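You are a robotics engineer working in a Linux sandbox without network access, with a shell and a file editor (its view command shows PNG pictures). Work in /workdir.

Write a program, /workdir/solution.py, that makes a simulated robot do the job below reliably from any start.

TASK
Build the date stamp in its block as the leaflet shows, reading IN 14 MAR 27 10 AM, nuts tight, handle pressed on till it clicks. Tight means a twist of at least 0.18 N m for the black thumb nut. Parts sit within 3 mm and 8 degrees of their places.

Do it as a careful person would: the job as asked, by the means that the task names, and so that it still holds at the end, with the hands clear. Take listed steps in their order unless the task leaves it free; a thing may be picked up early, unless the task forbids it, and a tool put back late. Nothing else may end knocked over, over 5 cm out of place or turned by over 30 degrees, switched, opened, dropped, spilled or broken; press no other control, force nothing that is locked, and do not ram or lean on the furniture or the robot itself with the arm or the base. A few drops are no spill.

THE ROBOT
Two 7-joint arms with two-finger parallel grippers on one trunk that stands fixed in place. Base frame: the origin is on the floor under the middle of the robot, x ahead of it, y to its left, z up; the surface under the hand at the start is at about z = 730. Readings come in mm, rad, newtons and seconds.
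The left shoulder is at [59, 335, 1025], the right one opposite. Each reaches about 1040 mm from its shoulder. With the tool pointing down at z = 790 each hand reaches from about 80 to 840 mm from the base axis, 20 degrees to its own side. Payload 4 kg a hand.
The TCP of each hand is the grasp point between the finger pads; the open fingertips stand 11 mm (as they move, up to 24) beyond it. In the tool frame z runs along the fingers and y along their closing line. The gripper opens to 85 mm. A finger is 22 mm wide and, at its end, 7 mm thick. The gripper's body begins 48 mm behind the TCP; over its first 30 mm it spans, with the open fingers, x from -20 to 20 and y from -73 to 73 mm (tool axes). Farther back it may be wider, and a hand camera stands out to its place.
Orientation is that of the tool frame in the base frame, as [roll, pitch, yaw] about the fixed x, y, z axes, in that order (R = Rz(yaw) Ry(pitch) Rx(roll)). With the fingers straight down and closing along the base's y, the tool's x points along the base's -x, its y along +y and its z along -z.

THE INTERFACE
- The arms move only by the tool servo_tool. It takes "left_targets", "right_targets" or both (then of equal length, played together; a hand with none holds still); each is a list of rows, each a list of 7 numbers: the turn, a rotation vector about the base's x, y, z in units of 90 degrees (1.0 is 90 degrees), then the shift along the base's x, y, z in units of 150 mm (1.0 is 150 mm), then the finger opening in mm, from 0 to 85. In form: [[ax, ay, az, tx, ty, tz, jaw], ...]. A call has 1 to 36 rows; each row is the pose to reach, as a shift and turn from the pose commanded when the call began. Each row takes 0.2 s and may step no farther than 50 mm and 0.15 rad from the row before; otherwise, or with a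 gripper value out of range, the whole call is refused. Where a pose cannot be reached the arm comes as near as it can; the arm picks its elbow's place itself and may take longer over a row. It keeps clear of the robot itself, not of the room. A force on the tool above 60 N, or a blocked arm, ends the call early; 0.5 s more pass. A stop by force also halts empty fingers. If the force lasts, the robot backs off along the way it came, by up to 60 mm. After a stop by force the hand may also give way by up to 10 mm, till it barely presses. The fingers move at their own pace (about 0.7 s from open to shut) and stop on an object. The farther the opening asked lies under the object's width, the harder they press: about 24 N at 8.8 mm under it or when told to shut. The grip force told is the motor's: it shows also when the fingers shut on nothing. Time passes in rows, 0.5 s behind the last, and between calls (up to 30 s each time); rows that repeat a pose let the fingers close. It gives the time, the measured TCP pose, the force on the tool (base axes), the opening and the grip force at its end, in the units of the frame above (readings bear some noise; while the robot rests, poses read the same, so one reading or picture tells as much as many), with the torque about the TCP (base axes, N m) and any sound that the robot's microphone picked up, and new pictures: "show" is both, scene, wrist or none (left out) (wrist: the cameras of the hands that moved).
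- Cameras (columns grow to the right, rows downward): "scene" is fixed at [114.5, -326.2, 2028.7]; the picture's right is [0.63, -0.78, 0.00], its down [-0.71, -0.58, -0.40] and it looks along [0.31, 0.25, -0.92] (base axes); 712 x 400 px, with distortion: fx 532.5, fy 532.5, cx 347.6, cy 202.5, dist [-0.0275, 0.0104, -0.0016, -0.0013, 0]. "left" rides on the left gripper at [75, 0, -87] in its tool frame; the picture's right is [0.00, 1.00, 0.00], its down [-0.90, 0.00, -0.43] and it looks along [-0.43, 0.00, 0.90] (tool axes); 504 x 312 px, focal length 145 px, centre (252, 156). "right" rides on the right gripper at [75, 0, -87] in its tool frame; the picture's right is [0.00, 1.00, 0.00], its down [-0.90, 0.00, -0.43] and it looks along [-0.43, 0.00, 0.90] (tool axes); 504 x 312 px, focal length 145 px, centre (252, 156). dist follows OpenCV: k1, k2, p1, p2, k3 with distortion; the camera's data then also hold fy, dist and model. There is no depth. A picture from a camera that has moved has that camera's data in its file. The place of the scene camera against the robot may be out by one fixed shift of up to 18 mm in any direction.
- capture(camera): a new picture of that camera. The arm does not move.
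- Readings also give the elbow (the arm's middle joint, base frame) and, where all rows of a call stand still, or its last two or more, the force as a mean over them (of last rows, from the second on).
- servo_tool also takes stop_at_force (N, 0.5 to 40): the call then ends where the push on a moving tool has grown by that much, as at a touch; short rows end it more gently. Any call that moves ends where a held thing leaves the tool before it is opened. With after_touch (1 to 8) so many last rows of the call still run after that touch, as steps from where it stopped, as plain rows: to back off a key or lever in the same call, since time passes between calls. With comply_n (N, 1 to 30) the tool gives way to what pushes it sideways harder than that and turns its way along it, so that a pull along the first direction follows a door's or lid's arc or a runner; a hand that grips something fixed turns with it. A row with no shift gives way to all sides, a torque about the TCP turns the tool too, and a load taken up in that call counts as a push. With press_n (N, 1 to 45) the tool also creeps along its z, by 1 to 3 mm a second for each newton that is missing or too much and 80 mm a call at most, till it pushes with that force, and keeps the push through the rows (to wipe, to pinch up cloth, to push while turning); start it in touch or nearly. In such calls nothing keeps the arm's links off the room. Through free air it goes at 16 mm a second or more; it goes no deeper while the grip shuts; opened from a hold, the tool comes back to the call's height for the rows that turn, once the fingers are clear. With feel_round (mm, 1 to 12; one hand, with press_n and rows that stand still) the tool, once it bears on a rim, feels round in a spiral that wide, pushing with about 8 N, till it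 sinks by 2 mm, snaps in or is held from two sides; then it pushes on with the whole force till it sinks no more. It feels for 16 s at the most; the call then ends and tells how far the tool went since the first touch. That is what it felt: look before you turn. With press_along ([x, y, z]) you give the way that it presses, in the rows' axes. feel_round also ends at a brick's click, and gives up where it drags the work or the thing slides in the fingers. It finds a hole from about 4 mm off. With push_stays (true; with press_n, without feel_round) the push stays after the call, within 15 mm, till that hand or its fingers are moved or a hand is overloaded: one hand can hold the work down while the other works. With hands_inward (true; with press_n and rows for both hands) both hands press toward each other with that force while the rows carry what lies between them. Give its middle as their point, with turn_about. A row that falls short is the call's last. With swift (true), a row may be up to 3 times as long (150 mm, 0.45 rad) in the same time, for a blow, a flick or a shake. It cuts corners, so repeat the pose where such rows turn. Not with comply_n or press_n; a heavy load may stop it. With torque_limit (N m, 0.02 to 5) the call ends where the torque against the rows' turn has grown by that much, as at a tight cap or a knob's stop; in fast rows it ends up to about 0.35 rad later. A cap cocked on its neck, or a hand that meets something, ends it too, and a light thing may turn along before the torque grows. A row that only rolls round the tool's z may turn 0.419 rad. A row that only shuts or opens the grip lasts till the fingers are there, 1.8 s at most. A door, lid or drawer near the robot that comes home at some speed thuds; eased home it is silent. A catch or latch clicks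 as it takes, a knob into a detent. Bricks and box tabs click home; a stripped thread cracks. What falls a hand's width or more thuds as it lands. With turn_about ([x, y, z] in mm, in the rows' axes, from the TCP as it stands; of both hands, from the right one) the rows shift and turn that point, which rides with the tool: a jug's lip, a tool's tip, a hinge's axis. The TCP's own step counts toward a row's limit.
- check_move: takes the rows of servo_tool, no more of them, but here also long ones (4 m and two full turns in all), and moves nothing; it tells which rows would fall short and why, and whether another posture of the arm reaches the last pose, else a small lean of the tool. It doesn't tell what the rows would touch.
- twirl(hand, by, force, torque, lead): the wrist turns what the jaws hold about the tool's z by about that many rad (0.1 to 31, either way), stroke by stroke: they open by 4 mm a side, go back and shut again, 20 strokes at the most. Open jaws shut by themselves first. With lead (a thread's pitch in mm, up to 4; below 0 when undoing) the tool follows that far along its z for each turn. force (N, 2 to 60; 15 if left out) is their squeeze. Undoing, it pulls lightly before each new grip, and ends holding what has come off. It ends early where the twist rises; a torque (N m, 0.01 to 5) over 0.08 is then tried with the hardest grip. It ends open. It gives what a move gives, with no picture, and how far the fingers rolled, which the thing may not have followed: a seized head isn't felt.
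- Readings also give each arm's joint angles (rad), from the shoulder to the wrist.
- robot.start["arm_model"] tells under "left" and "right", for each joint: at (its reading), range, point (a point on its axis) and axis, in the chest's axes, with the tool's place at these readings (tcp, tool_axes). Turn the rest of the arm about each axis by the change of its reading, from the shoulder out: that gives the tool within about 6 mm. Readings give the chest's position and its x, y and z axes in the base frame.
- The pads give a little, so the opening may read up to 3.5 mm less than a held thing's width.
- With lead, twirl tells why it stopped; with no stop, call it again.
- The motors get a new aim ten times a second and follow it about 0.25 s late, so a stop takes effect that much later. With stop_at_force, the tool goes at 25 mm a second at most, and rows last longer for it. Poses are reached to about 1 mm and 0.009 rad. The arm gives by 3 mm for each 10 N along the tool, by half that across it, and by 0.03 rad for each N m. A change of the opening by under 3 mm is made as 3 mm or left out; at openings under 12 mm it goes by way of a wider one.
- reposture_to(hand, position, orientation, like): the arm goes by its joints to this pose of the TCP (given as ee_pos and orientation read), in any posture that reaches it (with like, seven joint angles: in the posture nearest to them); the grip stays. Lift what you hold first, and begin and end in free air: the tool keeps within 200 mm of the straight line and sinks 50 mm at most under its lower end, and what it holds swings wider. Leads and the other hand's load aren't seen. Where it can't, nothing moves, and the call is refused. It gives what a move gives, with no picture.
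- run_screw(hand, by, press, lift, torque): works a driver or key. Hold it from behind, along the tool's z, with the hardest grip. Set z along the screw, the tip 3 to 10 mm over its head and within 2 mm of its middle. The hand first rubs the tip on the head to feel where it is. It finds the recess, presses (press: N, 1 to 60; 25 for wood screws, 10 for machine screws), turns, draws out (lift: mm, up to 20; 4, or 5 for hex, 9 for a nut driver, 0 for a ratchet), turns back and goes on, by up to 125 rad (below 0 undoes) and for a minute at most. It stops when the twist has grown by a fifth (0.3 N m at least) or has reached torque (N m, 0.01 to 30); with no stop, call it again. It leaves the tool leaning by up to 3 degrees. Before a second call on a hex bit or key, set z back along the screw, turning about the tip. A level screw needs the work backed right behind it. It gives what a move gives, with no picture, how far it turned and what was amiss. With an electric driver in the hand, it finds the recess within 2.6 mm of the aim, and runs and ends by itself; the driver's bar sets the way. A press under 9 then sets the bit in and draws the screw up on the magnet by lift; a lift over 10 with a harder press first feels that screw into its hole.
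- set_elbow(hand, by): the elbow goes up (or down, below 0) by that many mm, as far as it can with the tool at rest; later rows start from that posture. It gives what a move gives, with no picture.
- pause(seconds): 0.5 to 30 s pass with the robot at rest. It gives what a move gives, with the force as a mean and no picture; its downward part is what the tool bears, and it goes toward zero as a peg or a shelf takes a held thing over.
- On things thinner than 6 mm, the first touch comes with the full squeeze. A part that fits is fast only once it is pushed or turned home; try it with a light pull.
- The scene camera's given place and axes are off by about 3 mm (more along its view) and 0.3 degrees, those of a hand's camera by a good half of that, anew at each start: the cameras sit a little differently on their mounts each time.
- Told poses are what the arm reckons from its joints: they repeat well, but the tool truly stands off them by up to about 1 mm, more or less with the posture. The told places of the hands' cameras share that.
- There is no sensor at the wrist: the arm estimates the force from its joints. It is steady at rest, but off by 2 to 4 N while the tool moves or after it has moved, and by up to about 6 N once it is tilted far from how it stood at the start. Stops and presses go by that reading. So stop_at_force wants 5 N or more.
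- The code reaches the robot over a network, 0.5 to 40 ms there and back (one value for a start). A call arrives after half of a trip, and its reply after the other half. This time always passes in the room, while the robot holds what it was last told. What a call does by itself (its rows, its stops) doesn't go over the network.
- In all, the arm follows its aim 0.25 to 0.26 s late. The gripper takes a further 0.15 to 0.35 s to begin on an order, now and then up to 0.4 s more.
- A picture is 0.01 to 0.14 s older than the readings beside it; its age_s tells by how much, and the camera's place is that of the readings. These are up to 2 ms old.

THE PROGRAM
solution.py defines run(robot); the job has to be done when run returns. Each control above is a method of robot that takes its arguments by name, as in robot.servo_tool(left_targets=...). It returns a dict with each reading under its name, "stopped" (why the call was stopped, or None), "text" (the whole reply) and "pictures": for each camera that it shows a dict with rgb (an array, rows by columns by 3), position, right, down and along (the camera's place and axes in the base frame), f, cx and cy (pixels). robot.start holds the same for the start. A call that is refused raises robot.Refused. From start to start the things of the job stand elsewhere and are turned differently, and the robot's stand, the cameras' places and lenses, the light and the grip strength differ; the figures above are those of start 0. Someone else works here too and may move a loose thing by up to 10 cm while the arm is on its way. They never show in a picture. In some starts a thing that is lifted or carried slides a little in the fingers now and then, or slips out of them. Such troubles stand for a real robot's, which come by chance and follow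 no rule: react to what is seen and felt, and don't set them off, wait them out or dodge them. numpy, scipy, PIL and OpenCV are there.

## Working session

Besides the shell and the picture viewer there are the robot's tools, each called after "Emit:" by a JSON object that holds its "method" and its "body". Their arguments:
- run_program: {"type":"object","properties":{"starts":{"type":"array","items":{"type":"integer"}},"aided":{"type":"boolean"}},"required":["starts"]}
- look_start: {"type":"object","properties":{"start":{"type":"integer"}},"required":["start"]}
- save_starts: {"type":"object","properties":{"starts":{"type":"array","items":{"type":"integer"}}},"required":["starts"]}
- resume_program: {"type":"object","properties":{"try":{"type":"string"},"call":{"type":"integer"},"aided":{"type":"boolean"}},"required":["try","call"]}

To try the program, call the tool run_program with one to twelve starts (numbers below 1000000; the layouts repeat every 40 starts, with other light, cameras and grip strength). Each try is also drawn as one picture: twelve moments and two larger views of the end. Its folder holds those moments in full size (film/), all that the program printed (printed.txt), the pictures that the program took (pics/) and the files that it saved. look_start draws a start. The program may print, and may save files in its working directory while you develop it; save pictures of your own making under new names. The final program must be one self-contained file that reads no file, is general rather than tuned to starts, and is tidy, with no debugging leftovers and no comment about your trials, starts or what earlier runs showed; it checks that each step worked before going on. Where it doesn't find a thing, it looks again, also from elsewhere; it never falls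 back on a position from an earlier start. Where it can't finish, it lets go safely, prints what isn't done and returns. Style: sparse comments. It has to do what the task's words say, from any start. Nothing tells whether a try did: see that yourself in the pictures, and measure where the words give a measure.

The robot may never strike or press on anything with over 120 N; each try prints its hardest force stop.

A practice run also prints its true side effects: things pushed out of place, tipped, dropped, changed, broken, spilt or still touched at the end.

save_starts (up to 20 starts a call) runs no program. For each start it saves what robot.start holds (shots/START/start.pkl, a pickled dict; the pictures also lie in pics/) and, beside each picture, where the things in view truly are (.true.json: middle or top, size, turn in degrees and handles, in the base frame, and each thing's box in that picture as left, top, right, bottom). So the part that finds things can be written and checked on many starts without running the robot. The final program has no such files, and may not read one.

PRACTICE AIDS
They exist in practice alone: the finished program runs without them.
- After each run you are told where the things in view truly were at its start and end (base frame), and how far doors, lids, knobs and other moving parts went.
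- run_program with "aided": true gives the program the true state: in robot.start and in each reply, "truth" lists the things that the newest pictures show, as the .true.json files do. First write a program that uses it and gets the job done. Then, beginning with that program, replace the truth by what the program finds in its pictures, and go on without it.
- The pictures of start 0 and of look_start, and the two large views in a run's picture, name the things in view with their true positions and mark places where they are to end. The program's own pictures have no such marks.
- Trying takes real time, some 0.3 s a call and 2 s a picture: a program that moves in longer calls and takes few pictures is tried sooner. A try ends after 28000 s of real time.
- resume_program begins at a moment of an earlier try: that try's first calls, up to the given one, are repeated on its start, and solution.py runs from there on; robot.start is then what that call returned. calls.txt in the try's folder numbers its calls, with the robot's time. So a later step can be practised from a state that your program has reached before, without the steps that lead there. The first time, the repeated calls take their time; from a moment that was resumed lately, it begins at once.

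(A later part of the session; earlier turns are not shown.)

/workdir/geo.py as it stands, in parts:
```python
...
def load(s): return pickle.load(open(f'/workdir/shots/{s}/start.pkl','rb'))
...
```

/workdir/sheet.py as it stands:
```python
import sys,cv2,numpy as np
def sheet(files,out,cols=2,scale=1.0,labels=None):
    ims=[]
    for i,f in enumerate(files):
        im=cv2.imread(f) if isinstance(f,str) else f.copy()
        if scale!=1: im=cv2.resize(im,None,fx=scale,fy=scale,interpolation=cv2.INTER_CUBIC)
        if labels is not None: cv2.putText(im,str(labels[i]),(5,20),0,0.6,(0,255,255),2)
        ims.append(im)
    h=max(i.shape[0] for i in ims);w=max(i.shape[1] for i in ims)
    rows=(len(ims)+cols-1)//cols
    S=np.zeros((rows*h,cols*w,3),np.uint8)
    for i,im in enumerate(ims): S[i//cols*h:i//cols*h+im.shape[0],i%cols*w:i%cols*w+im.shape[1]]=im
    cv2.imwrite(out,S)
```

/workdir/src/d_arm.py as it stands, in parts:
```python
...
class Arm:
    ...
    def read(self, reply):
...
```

```bash
cd /workdir; ls -la . src runs | head -80; cat src/a_math.py src/d_arm.py collect.py
```

```text
.:
total 84
drwxr-xr-x  8 agent agent  4096 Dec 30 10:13 .
drwxr-xr-x 22 root  root   4096 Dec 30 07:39 ..
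-rw-r--r--  1 agent agent  1487 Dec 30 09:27 base0.py
-rw-r--r--  1 agent agent  2413 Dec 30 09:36 base1.py
-rw-r--r--  1 agent agent  3697 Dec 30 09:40 base2.py
-rw-r--r--  1 agent agent  2320 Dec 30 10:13 collect.py
-rw-r--r--  1 agent agent  1841 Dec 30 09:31 geo.py
drwxr-xr-x  2 agent agent  4096 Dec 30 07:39 pics
drwxr-xr-x 15 agent agent  4096 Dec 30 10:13 runs
-rw-r--r--  1 agent agent   651 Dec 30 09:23 sheet.py
drwxr-xr-x 42 agent agent  4096 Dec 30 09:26 shots
-rw-r--r--  1 agent agent   518 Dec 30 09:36 show.py
-rw-r--r--  1 agent agent 10609 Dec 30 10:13 solution.py
drwxr-xr-x  2 agent agent  4096 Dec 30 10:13 src
drwxr-xr-x  3 agent agent  4096 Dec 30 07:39 start0
-rw-r--r--  1 agent agent  2152 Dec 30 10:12 t_ik.py
-rw-r--r--  1 agent agent   256 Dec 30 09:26 truth.py
drwxr-xr-x  2 agent agent  4096 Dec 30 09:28 v

runs:
total 60
drwxr-xr-x 15 agent agent 4096 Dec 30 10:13 .
drwxr-xr-x  8 agent agent 4096 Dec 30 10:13 ..
drwxr-xr-x  3 agent agent 4096 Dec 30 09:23 002_start1
drwxr-xr-x  4 agent agent 4096 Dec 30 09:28 004_start0
drwxr-xr-x  4 agent agent 4096 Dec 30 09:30 005_start0
drwxr-xr-x  4 agent agent 4096 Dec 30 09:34 006_start0
drwxr-xr-x  4 agent agent 4096 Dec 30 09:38 007_start0
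drwxr-xr-x  4 agent agent 4096 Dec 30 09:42 008_start0
drwxr-xr-x  4 agent agent 4096 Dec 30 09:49 009_start0
drwxr-xr-x  4 agent agent 4096 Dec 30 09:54 010_start0
drwxr-xr-x  4 agent agent 4096 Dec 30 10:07 011_start0
drwxr-xr-x  4 agent agent 4096 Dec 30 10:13 012_start1
drwxr-xr-x  4 agent agent 4096 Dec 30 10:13 012_start2
drwxr-xr-x  4 agent agent 4096 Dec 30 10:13 012_start3
drwxr-xr-x  4 agent agent 4096 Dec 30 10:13 012_start5

src:
total 20
drwxr-xr-x 2 agent agent 4096 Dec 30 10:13 .
drwxr-xr-x 8 agent agent 4096 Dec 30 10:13 ..
-rw-r--r-- 1 agent agent 1890 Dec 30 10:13 a_math.py
-rw-r--r-- 1 agent agent 6399 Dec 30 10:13 d_arm.py
"""Builds the date stamp: head, six slugs, clamp bar, two nuts, handle. Units: mm, degrees, N."""
from dataclasses import dataclass, field

import cv2
import numpy as np
from scipy.optimize import least_squares
from scipy.spatial.transform import Rotation

TABLE = 730.0
X, Y, Z = np.eye(3)


class Failed(Exception):
    """A step that did not work out."""


def unit(v):
    return v / max(np.linalg.norm(v), 1e-9)


def spin(axis, degrees):
    x, y, z = axis
    k = np.array([[0, -z, y], [z, 0, -x], [-y, x, 0]])
    a = np.radians(degrees)
    return np.eye(3) + np.sin(a) * k + (1 - np.cos(a)) * k @ k


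def turned(rotvec):
    return cv2.Rodrigues(np.asarray(rotvec, float))[0]


def rotvec(R):
    return Rotation.from_matrix(R).as_rotvec()


def angle(a, b):
    return np.degrees(np.arccos(np.clip(unit(a) @ unit(b), -1, 1)))


def heading(v):
    return np.degrees(np.arctan2(v[1], v[0]))


def flat(v):
    return np.array([v[0], v[1], 0.0])


class Pose:
    def __init__(self, p=(0, 0, 0), R=np.eye(3)):
        self.p, self.R = np.array(p, float), np.array(R, float)

    def __matmul__(self, other):
        return Pose(self.p + self.R @ other.p, self.R @ other.R)

    def __call__(self, points):
        return np.asarray(points, float) @ self.R.T + self.p

    def inv(self):
        return Pose(-self.R.T @ self.p, self.R.T)

    def shifted(self, d):
        return Pose(self.p + d, self.R)

    def at_height(self, z):
        return Pose([self.p[0], self.p[1], z], self.R)

    def nudged(self, step):
        """Shifted by step[:3] and turned about its own origin by step[3:], in base axes."""
        return Pose(self.p + step[:3], turned(step[3:6]) @ self.R)


def tool_down(yaw, lean=0.0):
    """Fingers down, the camera behind them as seen along yaw; a positive lean lowers the camera."""
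    return spin(Z, yaw) @ spin(Y, -lean) @ np.diag([-1.0, 1.0, -1.0])


# ---------------------------------------------------------------- arms

WRIST = 309.5
REACH = 727.0


def fingertip(opening):
    """How far the fingertips stand beyond the TCP."""
    return np.sqrt(57.15 ** 2 - ((opening - 12.5) / 2) ** 2) - 33.05


def between(a, b, laps=0, step=40.0, turn=8.0):
    """Poses from a to b, turning about the vertical the short way plus so many laps."""
    q = Rotation.from_matrix(b.R @ a.R.T).as_quat(canonical=True)
    twist = np.degrees(2 * np.arctan2(q[2], q[3]))
    swing = rotvec(spin(Z, -twist) @ b.R @ a.R.T)
    twist += 360 * laps
    total = np.hypot(twist, np.degrees(np.linalg.norm(swing)))
    n = int(max(1, np.ceil(np.linalg.norm(b.p - a.p) / step), np.ceil(total / turn)))
    return [Pose(a.p + (b.p - a.p) * t, spin(Z, twist * t) @ turned(swing * t) @ a.R)
            for t in np.arange(1, n + 1) / n]


class Arm:
    def __init__(self, robot, name):
        self.robot, self.name = robot, name
        self.side = 1 if name == "left" else -1
        model = robot.start["arm_model"][name]
        chest = Pose(robot.start["chest position"], np.transpose(robot.start["chest axes"]))
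        self.zero = np.array(model["at"])
        self.limits = np.degrees(model["range"])
        self.points = chest(model["point"])
        self.axes = np.array([unit(chest.R @ a) for a in model["axis"]])
        self.tool = chest @ Pose(model["tcp"], np.transpose(model["tool_axes"]))
        self.shoulder = self.points[1]
        self.read(robot.start)
        self.aim = self.pose
        self.jaw = min(85.0, self.width)
        self.lens = Pose(CAMERA, CAMERA_AXES)

    def read(self, reply):
        def get(key):
            return np.array(reply[f"{self.name}_{key}"], float)
        self.reply = reply
        self.pose = Pose(get("ee_pos"), Rotation.from_euler("xyz", get("orientation")).as_matrix())
        self.force, self.joints, self.elbow = get("contact_force"), get("joint angles"), get("elbow")
        self.width, self.squeeze = float(get("grip_width")), float(get("finger_force"))
        return reply

    def call(self, control, **args):
        """Runs one of the robot's own routines, which leave the aim where the tool is."""
        self.read(getattr(self.robot, control)(hand=self.name, **args))
        self.aim = self.pose
        return self.reply

    def spare_reach(self, pose):
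        return REACH - np.linalg.norm(pose.p - WRIST * pose.R[:, 2] - self.shoulder)

    def forward(self, joints):
        R, shift, points, axes = np.eye(3), np.zeros(3), [], []
        for axis, point, change in zip(self.axes, self.points, np.degrees(joints - self.zero)):
            points.append(R @ point + shift)
            axes.append(R @ axis)
            R = R @ spin(axis, change)
            shift = points[-1] - R @ point
        return Pose(shift, R) @ self.tool, np.array(points), np.array(axes)

    def trace(self, joints, poses):
        """Foresees the joints along a path; gives the last ones and the least room to a limit."""
        room = 180.0
        for goal in list(poses) + [poses[-1]]:
            for _ in range(4):
                now, points, axes = self.forward(joints)
                jacobian = np.vstack([np.cross(axes, now.p - points).T / 1000, axes.T])
                error = np.r_[(goal.p - now.p) / 1000, rotvec(goal.R @ now.R.T)]
                step = jacobian.T @ np.linalg.solve(jacobian @ jacobian.T + 1e-4 * np.eye(6), error)
                joints = joints + step * min(1, 0.3 / (np.abs(step).max() + 1e-9))
                if np.abs(step).max() < 0.2:
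                    break
            q = np.degrees(joints)
            room = min(room, (q - self.limits[:, 0]).min(), (self.limits[:, 1] - q).min())
            if room < -25:
                return joints, room
        return joints, (room if np.linalg.norm(error[:3]) < 0.004 else -90.0)

    def route(self, goals, start=None, joints=None):
        """Poses through the goals, each turn taken the way round that the wrist allows."""
        start = start or self.aim
        joints = self.joints if joints is None else joints
        poses, least = [], 180.0
        for goal in goals:
            options = []
            for laps in (0, 1, -1):
                leg = between(start, goal, laps)
                if laps and len(leg) > 44:
                    continue
                end, room = self.trace(joints, leg)
                options.append((room, leg, end))
                if room > 5:
                    break
            room, leg, joints = max(options, key=lambda option: option[0])
            poses, least, start = poses + leg, min(least, room), goal
        return poses, joints, least

    def play(self, poses, jaw=None, **options):
        """Sends poses as rows; gives why the robot stopped early, or None."""
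        self.jaw = self.jaw if jaw is None else float(np.clip(jaw, 0, 85))
        poses = list(poses)
        while poses:
            rows = []
            while poses and len(rows) < 36:
                turn = rotvec(poses[0].R @ self.aim.R.T)
                if rows and np.linalg.norm(turn) > 2.7:
                    break
                last = poses.pop(0)
                rows.append([float(v) for v in (*turn / (np.pi / 2), *(last.p - self.aim.p) / 150, self.jaw)])
            self.read(self.robot.servo_tool(**{f"{self.name}_targets": rows}, **options))
            astray = np.linalg.norm(self.pose.p - last.p) > 4 or np.linalg.norm(rotvec(self.pose.R @ last.R.T)) > 0.04
            if self.reply["stopped"] or astray or "press_n" in options:
                self.aim = self.pose
                return self.reply["stopped"] or (None if "press_n" in options else "fell short")
            self.aim = last
        return None

    def line(self, goal, step=40.0, jaw=None, **options):
        return self.play(between(self.aim, goal, step=step), jaw, **options)

    def grip(self, jaw):
        self.play([self.aim], jaw)

    def settle(self, goal, tolerance=0.3):
        """Trims the aim until the measured pose is over the goal."""
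        for _ in range(4):
            miss = flat(goal.p - self.pose.p)
            if np.linalg.norm(miss) < tolerance:
                return
            self.play([self.aim.shifted(0.7 * miss)])

    def picture(self):
        reply = self.read(self.robot.capture(camera=self.name))
        return View(reply["pictures"][self.name], self)

CAMERA=np.array([75.,0,-87]);CAMERA_AXES=np.eye(3)
import pickle
def run(robot):
    arms={h:Arm(robot,h) for h in ('left','right')}
    out=[];T={}
    def shot(A,tag):
        o=A.read(robot.capture(camera=A.name))
        for t in o['truth']: T[(t['name'],tuple(t['centre']))]=t
        out.append(dict(o['pictures'][A.name],tag=tag,hand=A.name,p=A.pose.p,R=A.pose.R,w=A.width,truth=o['truth'],ori=o[A.name+'_orientation']))
    def go(A,goals):
        poses,j,room=A.route(goals)
        r=A.play(poses,85)
        if r or room<0: print('trouble',r,room,goals[-1].p)
    def park(A): go(A,[Pose([380,A.side*520,950],tool_down(A.side*45))])
    L,R=arms['left'],arms['right']
    park(R)
    for A,ps in ((L,[(540,300),(700,280),(690,80),(540,60)]),(R,[(540,-130),(700,-130),(720,-400),(540,-420)])):
        for x,y in ps:
            go(A,[Pose([x,y,860],tool_down(0))]);shot(A,'survey')
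        if A is L: park(L)
    things=list(T.values());rng=np.random.default_rng(1)
    case=[t for t in things if t['name']=='type case'][0]
    def spare(t): return 'slug' in t['name'] and t['tilt']==0 and abs(t['yaw']-case['yaw'])<2 and abs(abs(t['centre'][0]-case['centre'][0])-32)<4
    sp=[t for t in things if spare(t)];sp=[sp[int(abs(case['centre'][1]+things[0]['centre'][0]))%len(sp)]]
    todo=[t for t in things if ('slug' in t['name'] and not spare(t)) or t['name'] in('setting block','stamp head','clamp bar','stamp handle','black thumb nut')]+sp
    for A in (R,L):
        for t in sorted(todo,key=lambda t:t['centre'][1]):
            c=np.array(t['centre'])
            if (c[1]>0 and 'slug' in t['name'])!=(A is L): continue
            z=805 if 'slug' in t['name'] else 835
            rad=heading(c-A.shoulder)
            for k,(yaw,back) in enumerate(((rad+A.side*15,-65),(rad+A.side*rng.uniform(15,100),0))):
                for lean in (0,8,16,24,32):
                    Rt=tool_down(yaw if lean==0 else rad+A.side*15,lean);g=Pose([c[0],c[1],z]+flat(Rt[:,0])*(back if lean==0 else back*0.3+25*k),Rt)
                    if g.p[0]>765: g.p[0]=765
                    if A.spare_reach(g)>0: break
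                go(A,[g.at_height(max(A.aim.p[2],z)),g]);shot(A,t['name'])
        go(A,[A.aim.at_height(860)])
        if A is R: park(A)
    pickle.dump(dict(pics=out,truth=things),open('data.pkl','wb'))
```

```bash
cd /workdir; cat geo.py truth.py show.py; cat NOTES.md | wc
```

```text
import numpy as np, cv2, pickle, json
def load(s): return pickle.load(open(f'/workdir/shots/{s}/start.pkl','rb'))
def rays(p,uv):
    uv=np.atleast_2d(np.array(uv,float))
    K=np.array([[p['f'],0,p['cx']],[0,p.get('fy',p['f']),p['cy']],[0,0,1]])
    if 'dist' in p: xy=cv2.undistortPoints(uv.reshape(-1,1,2),K,np.array(p['dist'],float)).reshape(-1,2)
    else: xy=(uv-[p['cx'],p['cy']])/p['f']
    return xy[:,:1]*np.array(p['right'])+xy[:,1:]*np.array(p['down'])+np.array(p['along'])
def onz(p,uv,z):
    d=rays(p,uv);o=np.array(p['position']);return o+d*((z-o[2])/d[:,2:])
def tri(obs):
    A=np.zeros((3,3));b=np.zeros(3)
    for p,uv in obs:
        d=rays(p,uv)[0];d/=np.linalg.norm(d);M=np.eye(3)-np.outer(d,d);A+=M;b+=M@np.array(p['position'])
    return np.linalg.solve(A,b)
def proj(p,X):
    d=np.asarray(X,float)-np.array(p['position'])
    z=d@np.array(p['along']);return np.stack([p['cx']+p['f']*(d@np.array(p['right']))/z,p['cy']+p['f']*(d@np.array(p['down']))/z],-1)
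def rect(p,o,ex,ey,xr,yr,s=6,grid=10):
    xs=np.arange(xr[0],xr[1],1/s);ys=np.arange(yr[1],yr[0],-1/s)
    X=np.array(o,float)+xs[None,:,None]*np.array(ex,float)+ys[:,None,None]*np.array(ey,float)
    uv=proj(p,X).astype(np.float32)-0.5
    im=cv2.remap(p['rgb'][:,:,::-1].copy(),uv[...,0],uv[...,1],cv2.INTER_CUBIC)
    if grid:
        for x in range(int(np.ceil(xr[0]/grid))*grid,int(xr[1]),grid):
            c=int(round((x-xr[0])*s));cv2.line(im,(c,0),(c,8),(0,255,255),1);cv2.putText(im,str(x),(c-8,20),0,0.35,(0,255,255),1)
        for y in range(int(np.ceil(yr[0]/grid))*grid,int(yr[1]),grid):
            c=int(round((yr[1]-y)*s));cv2.line(im,(0,c),(8,c),(0,255,255),1);cv2.putText(im,str(y),(10,c+4),0,0.35,(0,255,255),1)
    return im
def ax(yaw):
    a=np.radians(yaw);return np.array([np.cos(a),np.sin(a),0]),np.array([-np.sin(a),np.cos(a),0])
import json
def truth(s):
    T={}
    for c in ['scene','left','right']:
        for t in json.load(open(f'/workdir/shots/{s}/pics/000_{c}.true.json'))['things']:
            T[(t['name'],tuple(t['centre']))]=t
    return [t for k,t in sorted(T.items())]
import sys,pickle,glob
from sheet import *
def last(): return sorted(glob.glob('/workdir/runs/[0-9]*'))[-1]
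if __name__=='__main__':
    P=pickle.load(open(last()+'/pics.pkl','rb'))
    ks=sys.argv[1].split(',') if len(sys.argv)>1 and sys.argv[1] else list(P)
    b=eval(sys.argv[2]) if len(sys.argv)>2 else (100,240,172,332)
    s=float(sys.argv[3]) if len(sys.argv)>3 else 2.4
    sheet([P[k]['rgb'][b[0]:b[1],b[2]:b[3]][::-1,::-1,::-1].copy() for k in ks],'v/a.png',int(sys.argv[4]) if len(sys.argv)>4 else 4,s,ks)
     18     487    3105
```

```bash
cd /workdir; python - <<'E'
s=open('collect.py').read()
s=s.replace("o=A.read(robot.capture(camera=A.name))","o=robot.capture(camera=A.name)")
s=s.replace("ori=o[A.name+'_orientation']","ori=A.reply[A.name+'_orientation']")
open('collect.py','w').write(s)
s=open('src/d_arm.py').read()
s=s.replace("""        reply = self.read(self.robot.capture(camera=self.name))
        return View(reply["pictures"][self.name], self)""","""        return View(self.robot.capture(camera=self.name)["pictures"][self.name], self)""")
open('src/d_arm.py','w').write(s)
E
cat src/a_math.py src/d_arm.py collect.py > solution.py
```

```text
(no output)
```

Emit:
{"method": "run_program", "body": {"starts": [1], "aided": true}}

```text
start 1: the program ran to its end; ended at 85 s after 73 calls; force stops 0; side effects: none; picture: runs/013_start1/film.png
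truly, at the start (base frame, mm): setting block middle [689.0, -93.0, 740.0], turned 83.0 degrees; stamp head middle [628.0, -250.0, 767.0], turned 117.0 degrees; red type slug middle [655.0, 122.0, 753.0], turned 13.0 degrees; white type slug middle [732.0, 138.0, 745.0], turned 91.0 degrees; yellow type slug middle [659.0, 64.0, 753.0], turned 42.0 degrees; blue type slug middle [665.0, 234.0, 753.0], turned -171.0 degrees; green type slug middle [727.0, 15.0, 738.0], turned 22.0 degrees; orange type slug middle [597.0, -24.0, 745.0], turned 136.0 degrees; clamp bar middle [761.0, -348.0, 745.0], turned 90.0 degrees; black thumb nut middle [567.0, -261.0, 744.0], turned 28.0 degrees; black thumb nut middle [695.0, -388.0, 744.0], turned 121.0 degrees; stamp handle middle [622.0, -372.0, 753.0], turned -33.0 degrees; yellow type slug middle [625.0, 212.0, 753.0], turned -90.0 degrees; orange type slug middle [625.0, 140.0, 753.0], turned -90.0 degrees; white type slug middle [689.0, 176.0, 753.0], turned -90.0 degrees; type case middle [657.0, 140.0, 739.0], turned -90.0 degrees
truly, at the end (base frame, mm): setting block middle [712.0, -112.0, 740.0], turned 82.0 degrees; stamp head middle [628.0, -250.0, 767.0], turned 117.0 degrees; red type slug middle [655.0, 122.0, 753.0], turned 13.0 degrees; white type slug middle [732.0, 138.0, 745.0], turned 91.0 degrees; yellow type slug middle [659.0, 64.0, 753.0], turned 42.0 degrees; blue type slug middle [665.0, 234.0, 753.0], turned -171.0 degrees; green type slug middle [727.0, 15.0, 738.0], turned 22.0 degrees; orange type slug middle [597.0, -24.0, 745.0], turned 136.0 degrees; clamp bar middle [761.0, -348.0, 745.0], turned 90.0 degrees; black thumb nut middle [567.0, -261.0, 744.0], turned 28.0 degrees; black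 thumb nut middle [695.0, -388.0, 744.0], turned 121.0 degrees; stamp handle middle [622.0, -372.0, 753.0], turned -33.0 degrees; yellow type slug middle [625.0, 212.0, 753.0], turned -90.0 degrees; white type slug middle [689.0, 176.0, 753.0], turned -90.0 degrees; orange type slug middle [625.0, 140.0, 753.0], turned -90.0 degrees; type case middle [657.0, 140.0, 739.0], turned -90.0 degrees
trouble fell short -90.0 [745.98022353  11.44528559 805.        ]
```

Emit:
{"method": "run_program", "body": {"starts": [2,3,5,7,14,22], "aided": true}}

```text
start 2: the program ran to its end; ended at 83 s after 69 calls; force stops 0; side effects: none; picture: runs/014_start2/film.png
truly, at the start (base frame, mm): setting block middle [661.0, -77.0, 740.0], turned -92.0 degrees; stamp head middle [605.0, -356.0, 771.0], turned 95.0 degrees; red type slug middle [544.0, 183.0, 753.0], turned -153.0 degrees; white type slug middle [705.0, 136.0, 738.0], turned 86.0 degrees; yellow type slug middle [609.0, 67.0, 753.0], turned -13.0 degrees; blue type slug middle [608.0, 118.0, 753.0], turned -32.0 degrees; green type slug middle [639.0, 212.0, 753.0], turned -90.0 degrees; orange type slug middle [702.0, 40.0, 738.0], turned 86.0 degrees; clamp bar middle [513.0, -320.0, 748.0], turned 126.0 degrees; black thumb nut middle [545.0, -248.0, 744.0], turned -87.0 degrees; black thumb nut middle [713.0, -394.0, 741.0], turned 46.0 degrees; stamp handle middle [487.0, -471.0, 745.0], turned 36.0 degrees; yellow type slug middle [575.0, 212.0, 753.0], turned -90.0 degrees; orange type slug middle [575.0, 140.0, 753.0], turned -90.0 degrees; white type slug middle [639.0, 176.0, 753.0], turned -90.0 degrees; type case middle [607.0, 140.0, 739.0], turned -90.0 degrees
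truly, at the end (base frame, mm): setting block middle [661.0, -77.0, 740.0], turned -92.0 degrees; stamp head middle [605.0, -356.0, 771.0], turned 95.0 degrees; red type slug middle [544.0, 183.0, 753.0], turned -153.0 degrees; white type slug middle [705.0, 136.0, 738.0], turned 86.0 degrees; yellow type slug middle [609.0, 67.0, 753.0], turned -13.0 degrees; blue type slug middle [608.0, 118.0, 753.0], turned -32.0 degrees; green type slug middle [639.0, 212.0, 753.0], turned -90.0 degrees; orange type slug middle [730.0, 102.0, 738.0], turned 78.0 degrees; clamp bar middle [513.0, -320.0, 748.0], turned 126.0 degrees; black thumb nut middle [545.0, -248.0, 744.0], turned -87.0 degrees; black thumb nut middle [713.0, -394.0, 741.0], turned 46.0 degrees; stamp handle middle [487.0, -471.0, 745.0], turned 36.0 degrees; yellow type slug middle [575.0, 212.0, 753.0], turned -90.0 degrees; orange type slug middle [575.0, 140.0, 753.0], turned -90.0 degrees; white type slug middle [639.0, 176.0, 753.0], turned -90.0 degrees; type case middle [607.0, 140.0, 739.0], turned -90.0 degrees

start 3: the program ran to its end; ended at 92 s after 75 calls; force stops 0; side effects: none; picture: runs/014_start3/film.png
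truly, at the start (base frame, mm): setting block middle [669.0, -119.0, 740.0], turned 6.0 degrees; stamp head middle [678.0, -455.0, 767.0], turned -159.0 degrees; red type slug middle [563.0, 149.0, 738.0], turned 90.0 degrees; white type slug middle [666.0, 186.0, 753.0], turned 2.0 degrees; yellow type slug middle [558.0, 30.0, 738.0], turned -94.0 degrees; blue type slug middle [753.0, 32.0, 738.0], turned -108.0 degrees; green type slug middle [556.0, 119.0, 736.0], turned 42.0 degrees; orange type slug middle [744.0, 214.0, 737.0], turned 40.0 degrees; clamp bar middle [577.0, -320.0, 748.0], turned 55.0 degrees; black thumb nut middle [720.0, -260.0, 736.0], turned -59.0 degrees; black thumb nut middle [756.0, -359.0, 741.0], turned -74.0 degrees; stamp handle middle [565.0, -445.0, 750.0], turned -108.0 degrees; yellow type slug middle [625.0, 162.0, 753.0], turned -90.0 degrees; orange type slug middle [625.0, 90.0, 753.0], turned -90.0 degrees; white type slug middle [689.0, 126.0, 753.0], turned -90.0 degrees; type case middle [657.0, 90.0, 739.0], turned -90.0 degrees
truly, at the end (base frame, mm): setting block middle [669.0, -119.0, 740.0], turned 6.0 degrees; stamp head middle [678.0, -455.0, 767.0], turned -159.0 degrees; red type slug middle [563.0, 149.0, 738.0], turned 90.0 degrees; white type slug middle [666.0, 186.0, 753.0], turned 2.0 degrees; yellow type slug middle [558.0, 30.0, 738.0], turned -94.0 degrees; blue type slug middle [753.0, 32.0, 738.0], turned -108.0 degrees; green type slug middle [556.0, 119.0, 736.0], turned 42.0 degrees; orange type slug middle [744.0, 214.0, 737.0], turned 40.0 degrees; clamp bar middle [577.0, -320.0, 748.0], turned 55.0 degrees; black thumb nut middle [720.0, -260.0, 736.0], turned -59.0 degrees; black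 thumb nut middle [756.0, -359.0, 741.0], turned -74.0 degrees; stamp handle middle [565.0, -445.0, 750.0], turned -108.0 degrees; white type slug middle [689.0, 126.0, 753.0], turned -90.0 degrees; yellow type slug middle [625.0, 162.0, 753.0], turned -90.0 degrees; type case middle [657.0, 90.0, 739.0], turned -90.0 degrees; green type slug middle [689.0, 54.0, 753.0], turned -90.0 degrees
trouble None -8.029867377778174 [620.3314535   11.56660898 805.        ]

start 5: the program ran to its end; ended at 87 s after 73 calls; force stops 0; side effects: none; picture: runs/014_start5/film.png
truly, at the start (base frame, mm): setting block middle [610.0, -85.0, 740.0], turned -8.0 degrees; stamp head middle [662.0, -320.0, 771.0], turned -90.0 degrees; red type slug middle [558.0, 81.0, 736.0], turned -156.0 degrees; white type slug middle [661.0, 107.0, 753.0], turned -91.0 degrees; yellow type slug middle [577.0, 194.0, 742.0], turned 106.0 degrees; blue type slug middle [649.0, 274.0, 737.0], turned 65.0 degrees; green type slug middle [731.0, 262.0, 736.0], turned -134.0 degrees; orange type slug middle [552.0, 122.0, 737.0], turned 113.0 degrees; clamp bar middle [722.0, -320.0, 756.0], turned -90.0 degrees; black thumb nut middle [761.0, -378.0, 738.0], turned -93.0 degrees; black thumb nut middle [581.0, -211.0, 738.0], turned -100.0 degrees; stamp handle middle [581.0, -299.0, 754.0], turned -102.0 degrees; orange type slug middle [625.0, 140.0, 753.0], turned -90.0 degrees; yellow type slug middle [625.0, 212.0, 753.0], turned -90.0 degrees; type case middle [657.0, 140.0, 739.0], turned -90.0 degrees; white type slug middle [689.0, 176.0, 753.0], turned -90.0 degrees
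truly, at the end (base frame, mm): setting block middle [610.0, -85.0, 740.0], turned -8.0 degrees; stamp head middle [662.0, -320.0, 771.0], turned -90.0 degrees; red type slug middle [558.0, 81.0, 736.0], turned -156.0 degrees; white type slug middle [661.0, 107.0, 753.0], turned -91.0 degrees; yellow type slug middle [577.0, 194.0, 742.0], turned 106.0 degrees; blue type slug middle [649.0, 274.0, 737.0], turned 65.0 degrees; green type slug middle [731.0, 262.0, 736.0], turned -134.0 degrees; orange type slug middle [552.0, 122.0, 737.0], turned 113.0 degrees; clamp bar middle [722.0, -320.0, 756.0], turned -90.0 degrees; black thumb nut middle [761.0, -378.0, 738.0], turned -93.0 degrees; black thumb nut middle [581.0, -211.0, 738.0], turned -100.0 degrees; stamp handle middle [581.0, -299.0, 754.0], turned -102.0 degrees; yellow type slug middle [625.0, 212.0, 753.0], turned -90.0 degrees; white type slug middle [689.0, 176.0, 753.0], turned -90.0 degrees; orange type slug middle [625.0, 140.0, 753.0], turned -90.0 degrees; type case middle [657.0, 140.0, 739.0], turned -90.0 degrees

start 7: the program ran to its end; ended at 87 s after 73 calls; force stops 0; side effects: none; picture: runs/014_start7/film.png
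truly, at the start (base frame, mm): setting block middle [639.0, -24.0, 740.0], turned 11.0 degrees; stamp head middle [654.0, -148.0, 765.0], turned 74.0 degrees; red type slug middle [755.0, 218.0, 738.0], turned 85.0 degrees; white type slug middle [659.0, 350.0, 745.0], turned -108.0 degrees; yellow type slug middle [655.0, 143.0, 753.0], turned -99.0 degrees; blue type slug middle [750.0, 245.0, 738.0], turned 91.0 degrees; green type slug middle [654.0, 224.0, 753.0], turned 80.0 degrees; orange type slug middle [751.0, 325.0, 737.0], turned 43.0 degrees; clamp bar middle [732.0, -231.0, 756.0], turned -87.0 degrees; black thumb nut middle [655.0, -306.0, 744.0], turned -64.0 degrees; black thumb nut middle [582.0, -238.0, 744.0], turned -54.0 degrees; stamp handle middle [575.0, -305.0, 750.0], turned -167.0 degrees; yellow type slug middle [625.0, 312.0, 753.0], turned -90.0 degrees; orange type slug middle [625.0, 240.0, 753.0], turned -90.0 degrees; stamp board middle [667.0, -234.0, 738.0], turned -87.0 degrees; type case middle [657.0, 240.0, 739.0], turned -90.0 degrees
truly, at the end (base frame, mm): setting block middle [639.0, -24.0, 740.0], turned 11.0 degrees; stamp head middle [654.0, -148.0, 765.0], turned 74.0 degrees; red type slug middle [755.0, 218.0, 738.0], turned 85.0 degrees; white type slug middle [659.0, 350.0, 745.0], turned -108.0 degrees; yellow type slug middle [655.0, 143.0, 753.0], turned -99.0 degrees; blue type slug middle [750.0, 245.0, 738.0], turned 91.0 degrees; green type slug middle [654.0, 224.0, 753.0], turned 80.0 degrees; orange type slug middle [751.0, 325.0, 737.0], turned 43.0 degrees; clamp bar middle [732.0, -231.0, 756.0], turned -87.0 degrees; black thumb nut middle [655.0, -306.0, 744.0], turned -64.0 degrees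; black thumb nut middle [582.0, -238.0, 744.0], turned -54.0 degrees; stamp handle middle [575.0, -305.0, 750.0], turned -167.0 degrees; yellow type slug middle [625.0, 312.0, 753.0], turned -90.0 degrees; white type slug middle [689.0, 276.0, 753.0], turned -90.0 degrees; orange type slug middle [625.0, 240.0, 753.0], turned -90.0 degrees; type case middle [657.0, 240.0, 739.0], turned -90.0 degrees

start 14: the program ran to its end; ended at 96 s after 75 calls; force stops 0; side effects: none; picture: runs/014_start14/film.png
truly, at the start (base frame, mm): setting block middle [675.0, -33.0, 740.0], turned -170.0 degrees; stamp head middle [584.0, -203.0, 765.0], turned -39.0 degrees; red type slug middle [563.0, 120.0, 738.0], turned 95.0 degrees; white type slug middle [713.0, 101.0, 753.0], turned -108.0 degrees; yellow type slug middle [679.0, 320.0, 738.0], turned -5.0 degrees; blue type slug middle [578.0, 59.0, 737.0], turned 68.0 degrees; green type slug middle [565.0, 169.0, 736.0], turned 137.0 degrees; orange type slug middle [744.0, 240.0, 738.0], turned -94.0 degrees; clamp bar middle [730.0, -347.0, 748.0], turned -16.0 degrees; black thumb nut middle [613.0, -268.0, 744.0], turned -69.0 degrees; black thumb nut middle [553.0, -218.0, 738.0], turned 55.0 degrees; stamp handle middle [565.0, -333.0, 751.0], turned 144.0 degrees; orange type slug middle [625.0, 190.0, 753.0], turned -90.0 degrees; yellow type slug middle [625.0, 262.0, 753.0], turned -90.0 degrees; type case middle [657.0, 190.0, 739.0], turned -90.0 degrees; green type slug middle [689.0, 154.0, 753.0], turned -90.0 degrees
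truly, at the end (base frame, mm): setting block middle [714.0, -84.0, 740.0], turned -167.0 degrees; stamp head middle [584.0, -203.0, 765.0], turned -39.0 degrees; red type slug middle [563.0, 120.0, 738.0], turned 95.0 degrees; white type slug middle [713.0, 101.0, 753.0], turned -108.0 degrees; yellow type slug middle [679.0, 320.0, 738.0], turned -5.0 degrees; blue type slug middle [578.0, 59.0, 737.0], turned 68.0 degrees; green type slug middle [565.0, 169.0, 736.0], turned 137.0 degrees; orange type slug middle [744.0, 240.0, 738.0], turned -94.0 degrees; clamp bar middle [730.0, -347.0, 748.0], turned -16.0 degrees; black thumb nut middle [613.0, -268.0, 744.0], turned -69.0 degrees; black thumb nut middle [553.0, -218.0, 738.0], turned 55.0 degrees; stamp handle middle [565.0, -333.0, 751.0], turned 144.0 degrees; yellow type slug middle [625.0, 262.0, 753.0], turned -90.0 degrees; white type slug middle [689.0, 226.0, 753.0], turned -90.0 degrees; orange type slug middle [625.0, 190.0, 753.0], turned -90.0 degrees; type case middle [657.0, 190.0, 739.0], turned -90.0 degrees
trouble None -10.056514853308698 [641.3230242   44.33048721 805.        ]

start 22: the program ran to its end; ended at 98 s after 75 calls; force stops 0; side effects: none; picture: runs/014_start22/film.png
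truly, at the start (base frame, mm): setting block middle [617.0, -140.0, 740.0], turned -90.0 degrees; stamp head middle [577.0, -338.0, 767.0], turned -44.0 degrees; red type slug middle [606.0, 168.0, 753.0], turned -41.0 degrees; white type slug middle [606.0, 94.0, 753.0], turned -135.0 degrees; yellow type slug middle [594.0, -27.0, 738.0], turned 177.0 degrees; blue type slug middle [542.0, -37.0, 737.0], turned 24.0 degrees; green type slug middle [520.0, 87.0, 736.0], turned 163.0 degrees; orange type slug middle [667.0, 92.0, 753.0], turned 92.0 degrees; clamp bar middle [672.0, -370.0, 756.0], turned -90.0 degrees; black thumb nut middle [596.0, -263.0, 740.0], turned 2.0 degrees; black thumb nut middle [651.0, -476.0, 741.0], turned -179.0 degrees; stamp handle middle [444.0, -554.0, 745.0], turned -151.0 degrees; yellow type slug middle [575.0, 162.0, 753.0], turned -90.0 degrees; orange type slug middle [575.0, 90.0, 753.0], turned -90.0 degrees; white type slug middle [639.0, 126.0, 753.0], turned -90.0 degrees; type case middle [607.0, 90.0, 739.0], turned -90.0 degrees
truly, at the end (base frame, mm): setting block middle [617.0, -140.0, 740.0], turned -90.0 degrees; stamp head middle [577.0, -338.0, 767.0], turned -44.0 degrees; red type slug middle [606.0, 168.0, 753.0], turned -41.0 degrees; white type slug middle [606.0, 94.0, 753.0], turned -135.0 degrees; yellow type slug middle [594.0, -27.0, 738.0], turned 177.0 degrees; blue type slug middle [542.0, -37.0, 737.0], turned 24.0 degrees; green type slug middle [520.0, 87.0, 736.0], turned 163.0 degrees; orange type slug middle [667.0, 92.0, 753.0], turned 92.0 degrees; clamp bar middle [672.0, -370.0, 756.0], turned -90.0 degrees; black thumb nut middle [596.0, -263.0, 740.0], turned 2.0 degrees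; black thumb nut middle [651.0, -476.0, 741.0], turned -179.0 degrees; stamp handle middle [444.0, -554.0, 745.0], turned -151.0 degrees; yellow type slug middle [575.0, 162.0, 753.0], turned -90.0 degrees; white type slug middle [639.0, 126.0, 753.0], turned -90.0 degrees; orange type slug middle [575.0, 90.0, 753.0], turned -90.0 degrees; type case middle [607.0, 90.0, 739.0], turned -90.0 degrees
trouble None -1.8959578292687524 [ 708.18036832 -506.90963408  835.        ]
trouble fell short -90.0 [702.82952074  41.72024911 805.        ]
```

```bash
cd /workdir; ls runs/013_start1 runs/013_start1/pics | head -20; cat runs/013_start1/calls.txt | head -5
```

```text
runs/013_start1:
calls.txt
data.pkl
film
film.png
pics
printed.txt
solution.py

runs/013_start1/pics:
000_left.json
000_left.png
000_right.json
000_right.png
000_scene.json
000_scene.png
003_left.json
003_left.png
006_left.json
006_left.png
1 3.0 s servo_tool
2 4.5 s servo_tool
3 4.6 s capture
4 6.9 s servo_tool
5 6.9 s capture
```

```bash
cd /workdir; cat sheet.py; cat > data.py <<'E'
import pickle,glob,re,numpy as np
def runs():
    out={}
    for f in sorted(glob.glob('/workdir/runs/*/data.pkl')):
        out[int(re.search(r'start(\d+)',f).group(1))]=f
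    return out
def data(s): return pickle.load(open(runs()[s],'rb'))
E
python - <<'E'
from data import *;from sheet import *
D=data(3)
print([(i,p['tag']) for i,p in enumerate(D['pics']) if i%2==0])
print(D['truth'][0], D['pics'][0].keys())
sheet([p['rgb'][:,:,::-1].copy() for p in D['pics'][:8]],'v/a.png',3,1,[str(i) for i in range(8)])
E
```

```text
import sys,cv2,numpy as np
def sheet(files,out,cols=2,scale=1.0,labels=None):
    ims=[]
    for i,f in enumerate(files):
        im=cv2.imread(f) if isinstance(f,str) else f.copy()
        if scale!=1: im=cv2.resize(im,None,fx=scale,fy=scale,interpolation=cv2.INTER_CUBIC)
        if labels is not None: cv2.putText(im,str(labels[i]),(5,20),0,0.6,(0,255,255),2)
        ims.append(im)
    h=max(i.shape[0] for i in ims);w=max(i.shape[1] for i in ims)
    rows=(len(ims)+cols-1)//cols
    S=np.zeros((rows*h,cols*w,3),np.uint8)
    for i,im in enumerate(ims): S[i//cols*h:i//cols*h+im.shape[0],i%cols*w:i%cols*w+im.shape[1]]=im
    cv2.imwrite(out,S)
[(0, 'survey'), (2, 'survey'), (4, 'survey'), (6, 'survey'), (8, 'stamp head'), (10, 'stamp handle'), (12, 'black thumb nut'), (14, 'clamp bar'), (16, 'black thumb nut'), (18, 'setting block'), (20, 'yellow type slug'), (22, 'blue type slug'), (24, 'green type slug'), (26, 'green type slug'), (28, 'red type slug'), (30, 'white type slug'), (32, 'orange type slug')]
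{'name': 'setting block', 'centre': [669.0, -119.0, 740.0], 'size': [184.0, 104.0, 20.0], 'yaw': 6.0, 'tilt': 0, 'foot_top_z': [730.0, 750.0]} dict_keys(['position', 'right', 'down', 'along', 'f', 'cx', 'cy', 'age_s', 'rgb', 'tag', 'hand', 'p', 'R', 'w', 'truth', 'ori'])
```

View /workdir/v/a.png

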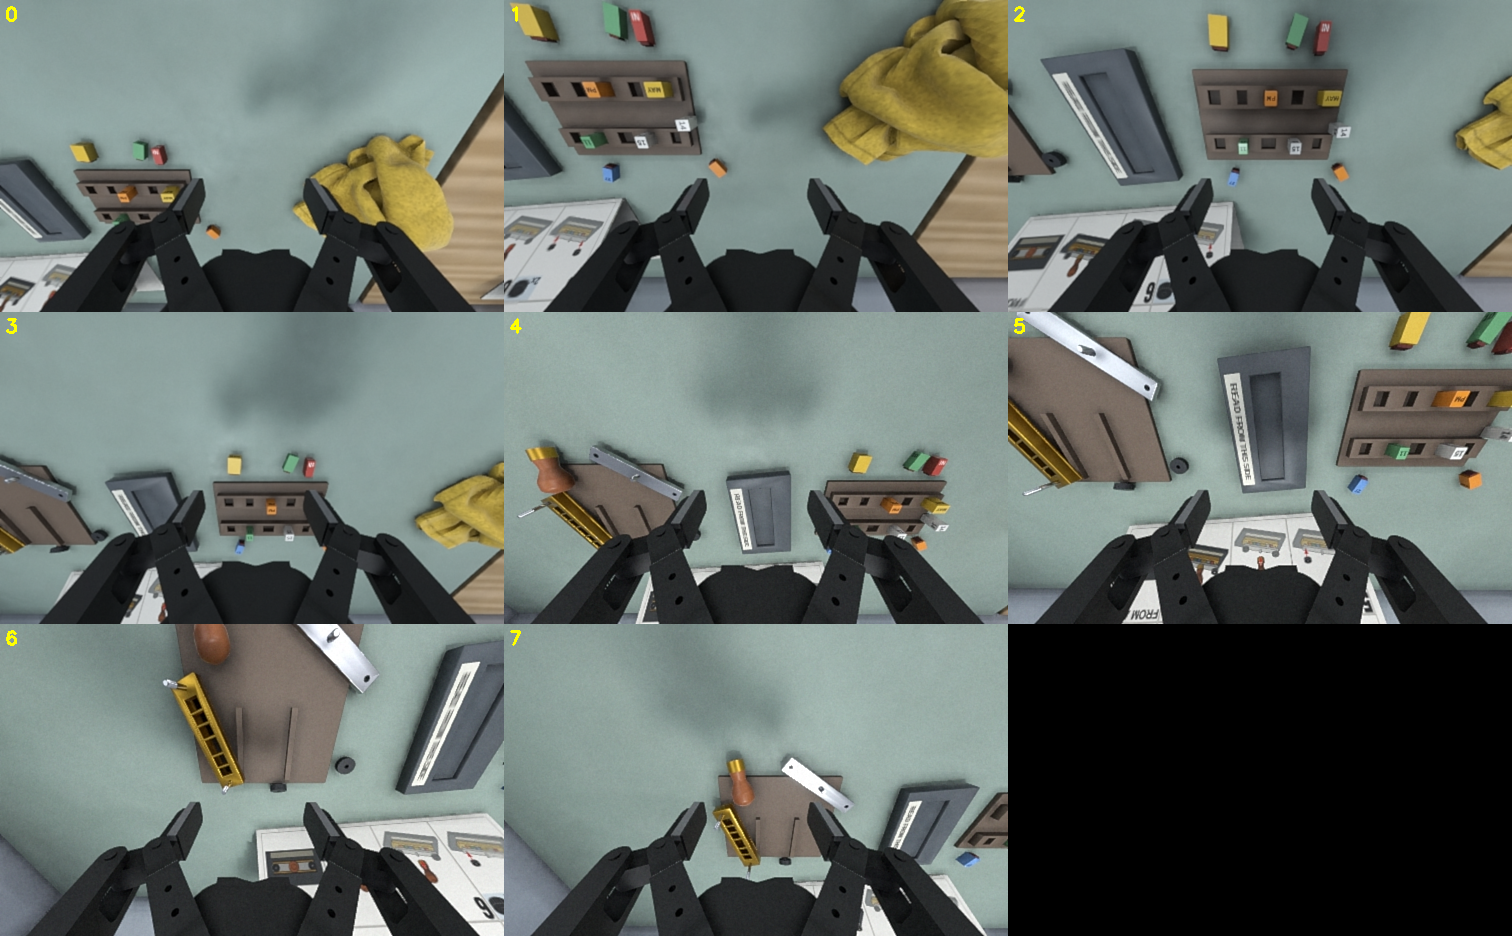

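```bash
cd /workdir; python - <<'E'
from data import *;from sheet import *
D=data(3)
sheet([p['rgb'][40:260,132:372,::-1].copy() for p in D['pics'][8:32]],'v/a.png',6,1.05,[str(i) for i in range(8,40)])
E
```

```text
(no output)
```

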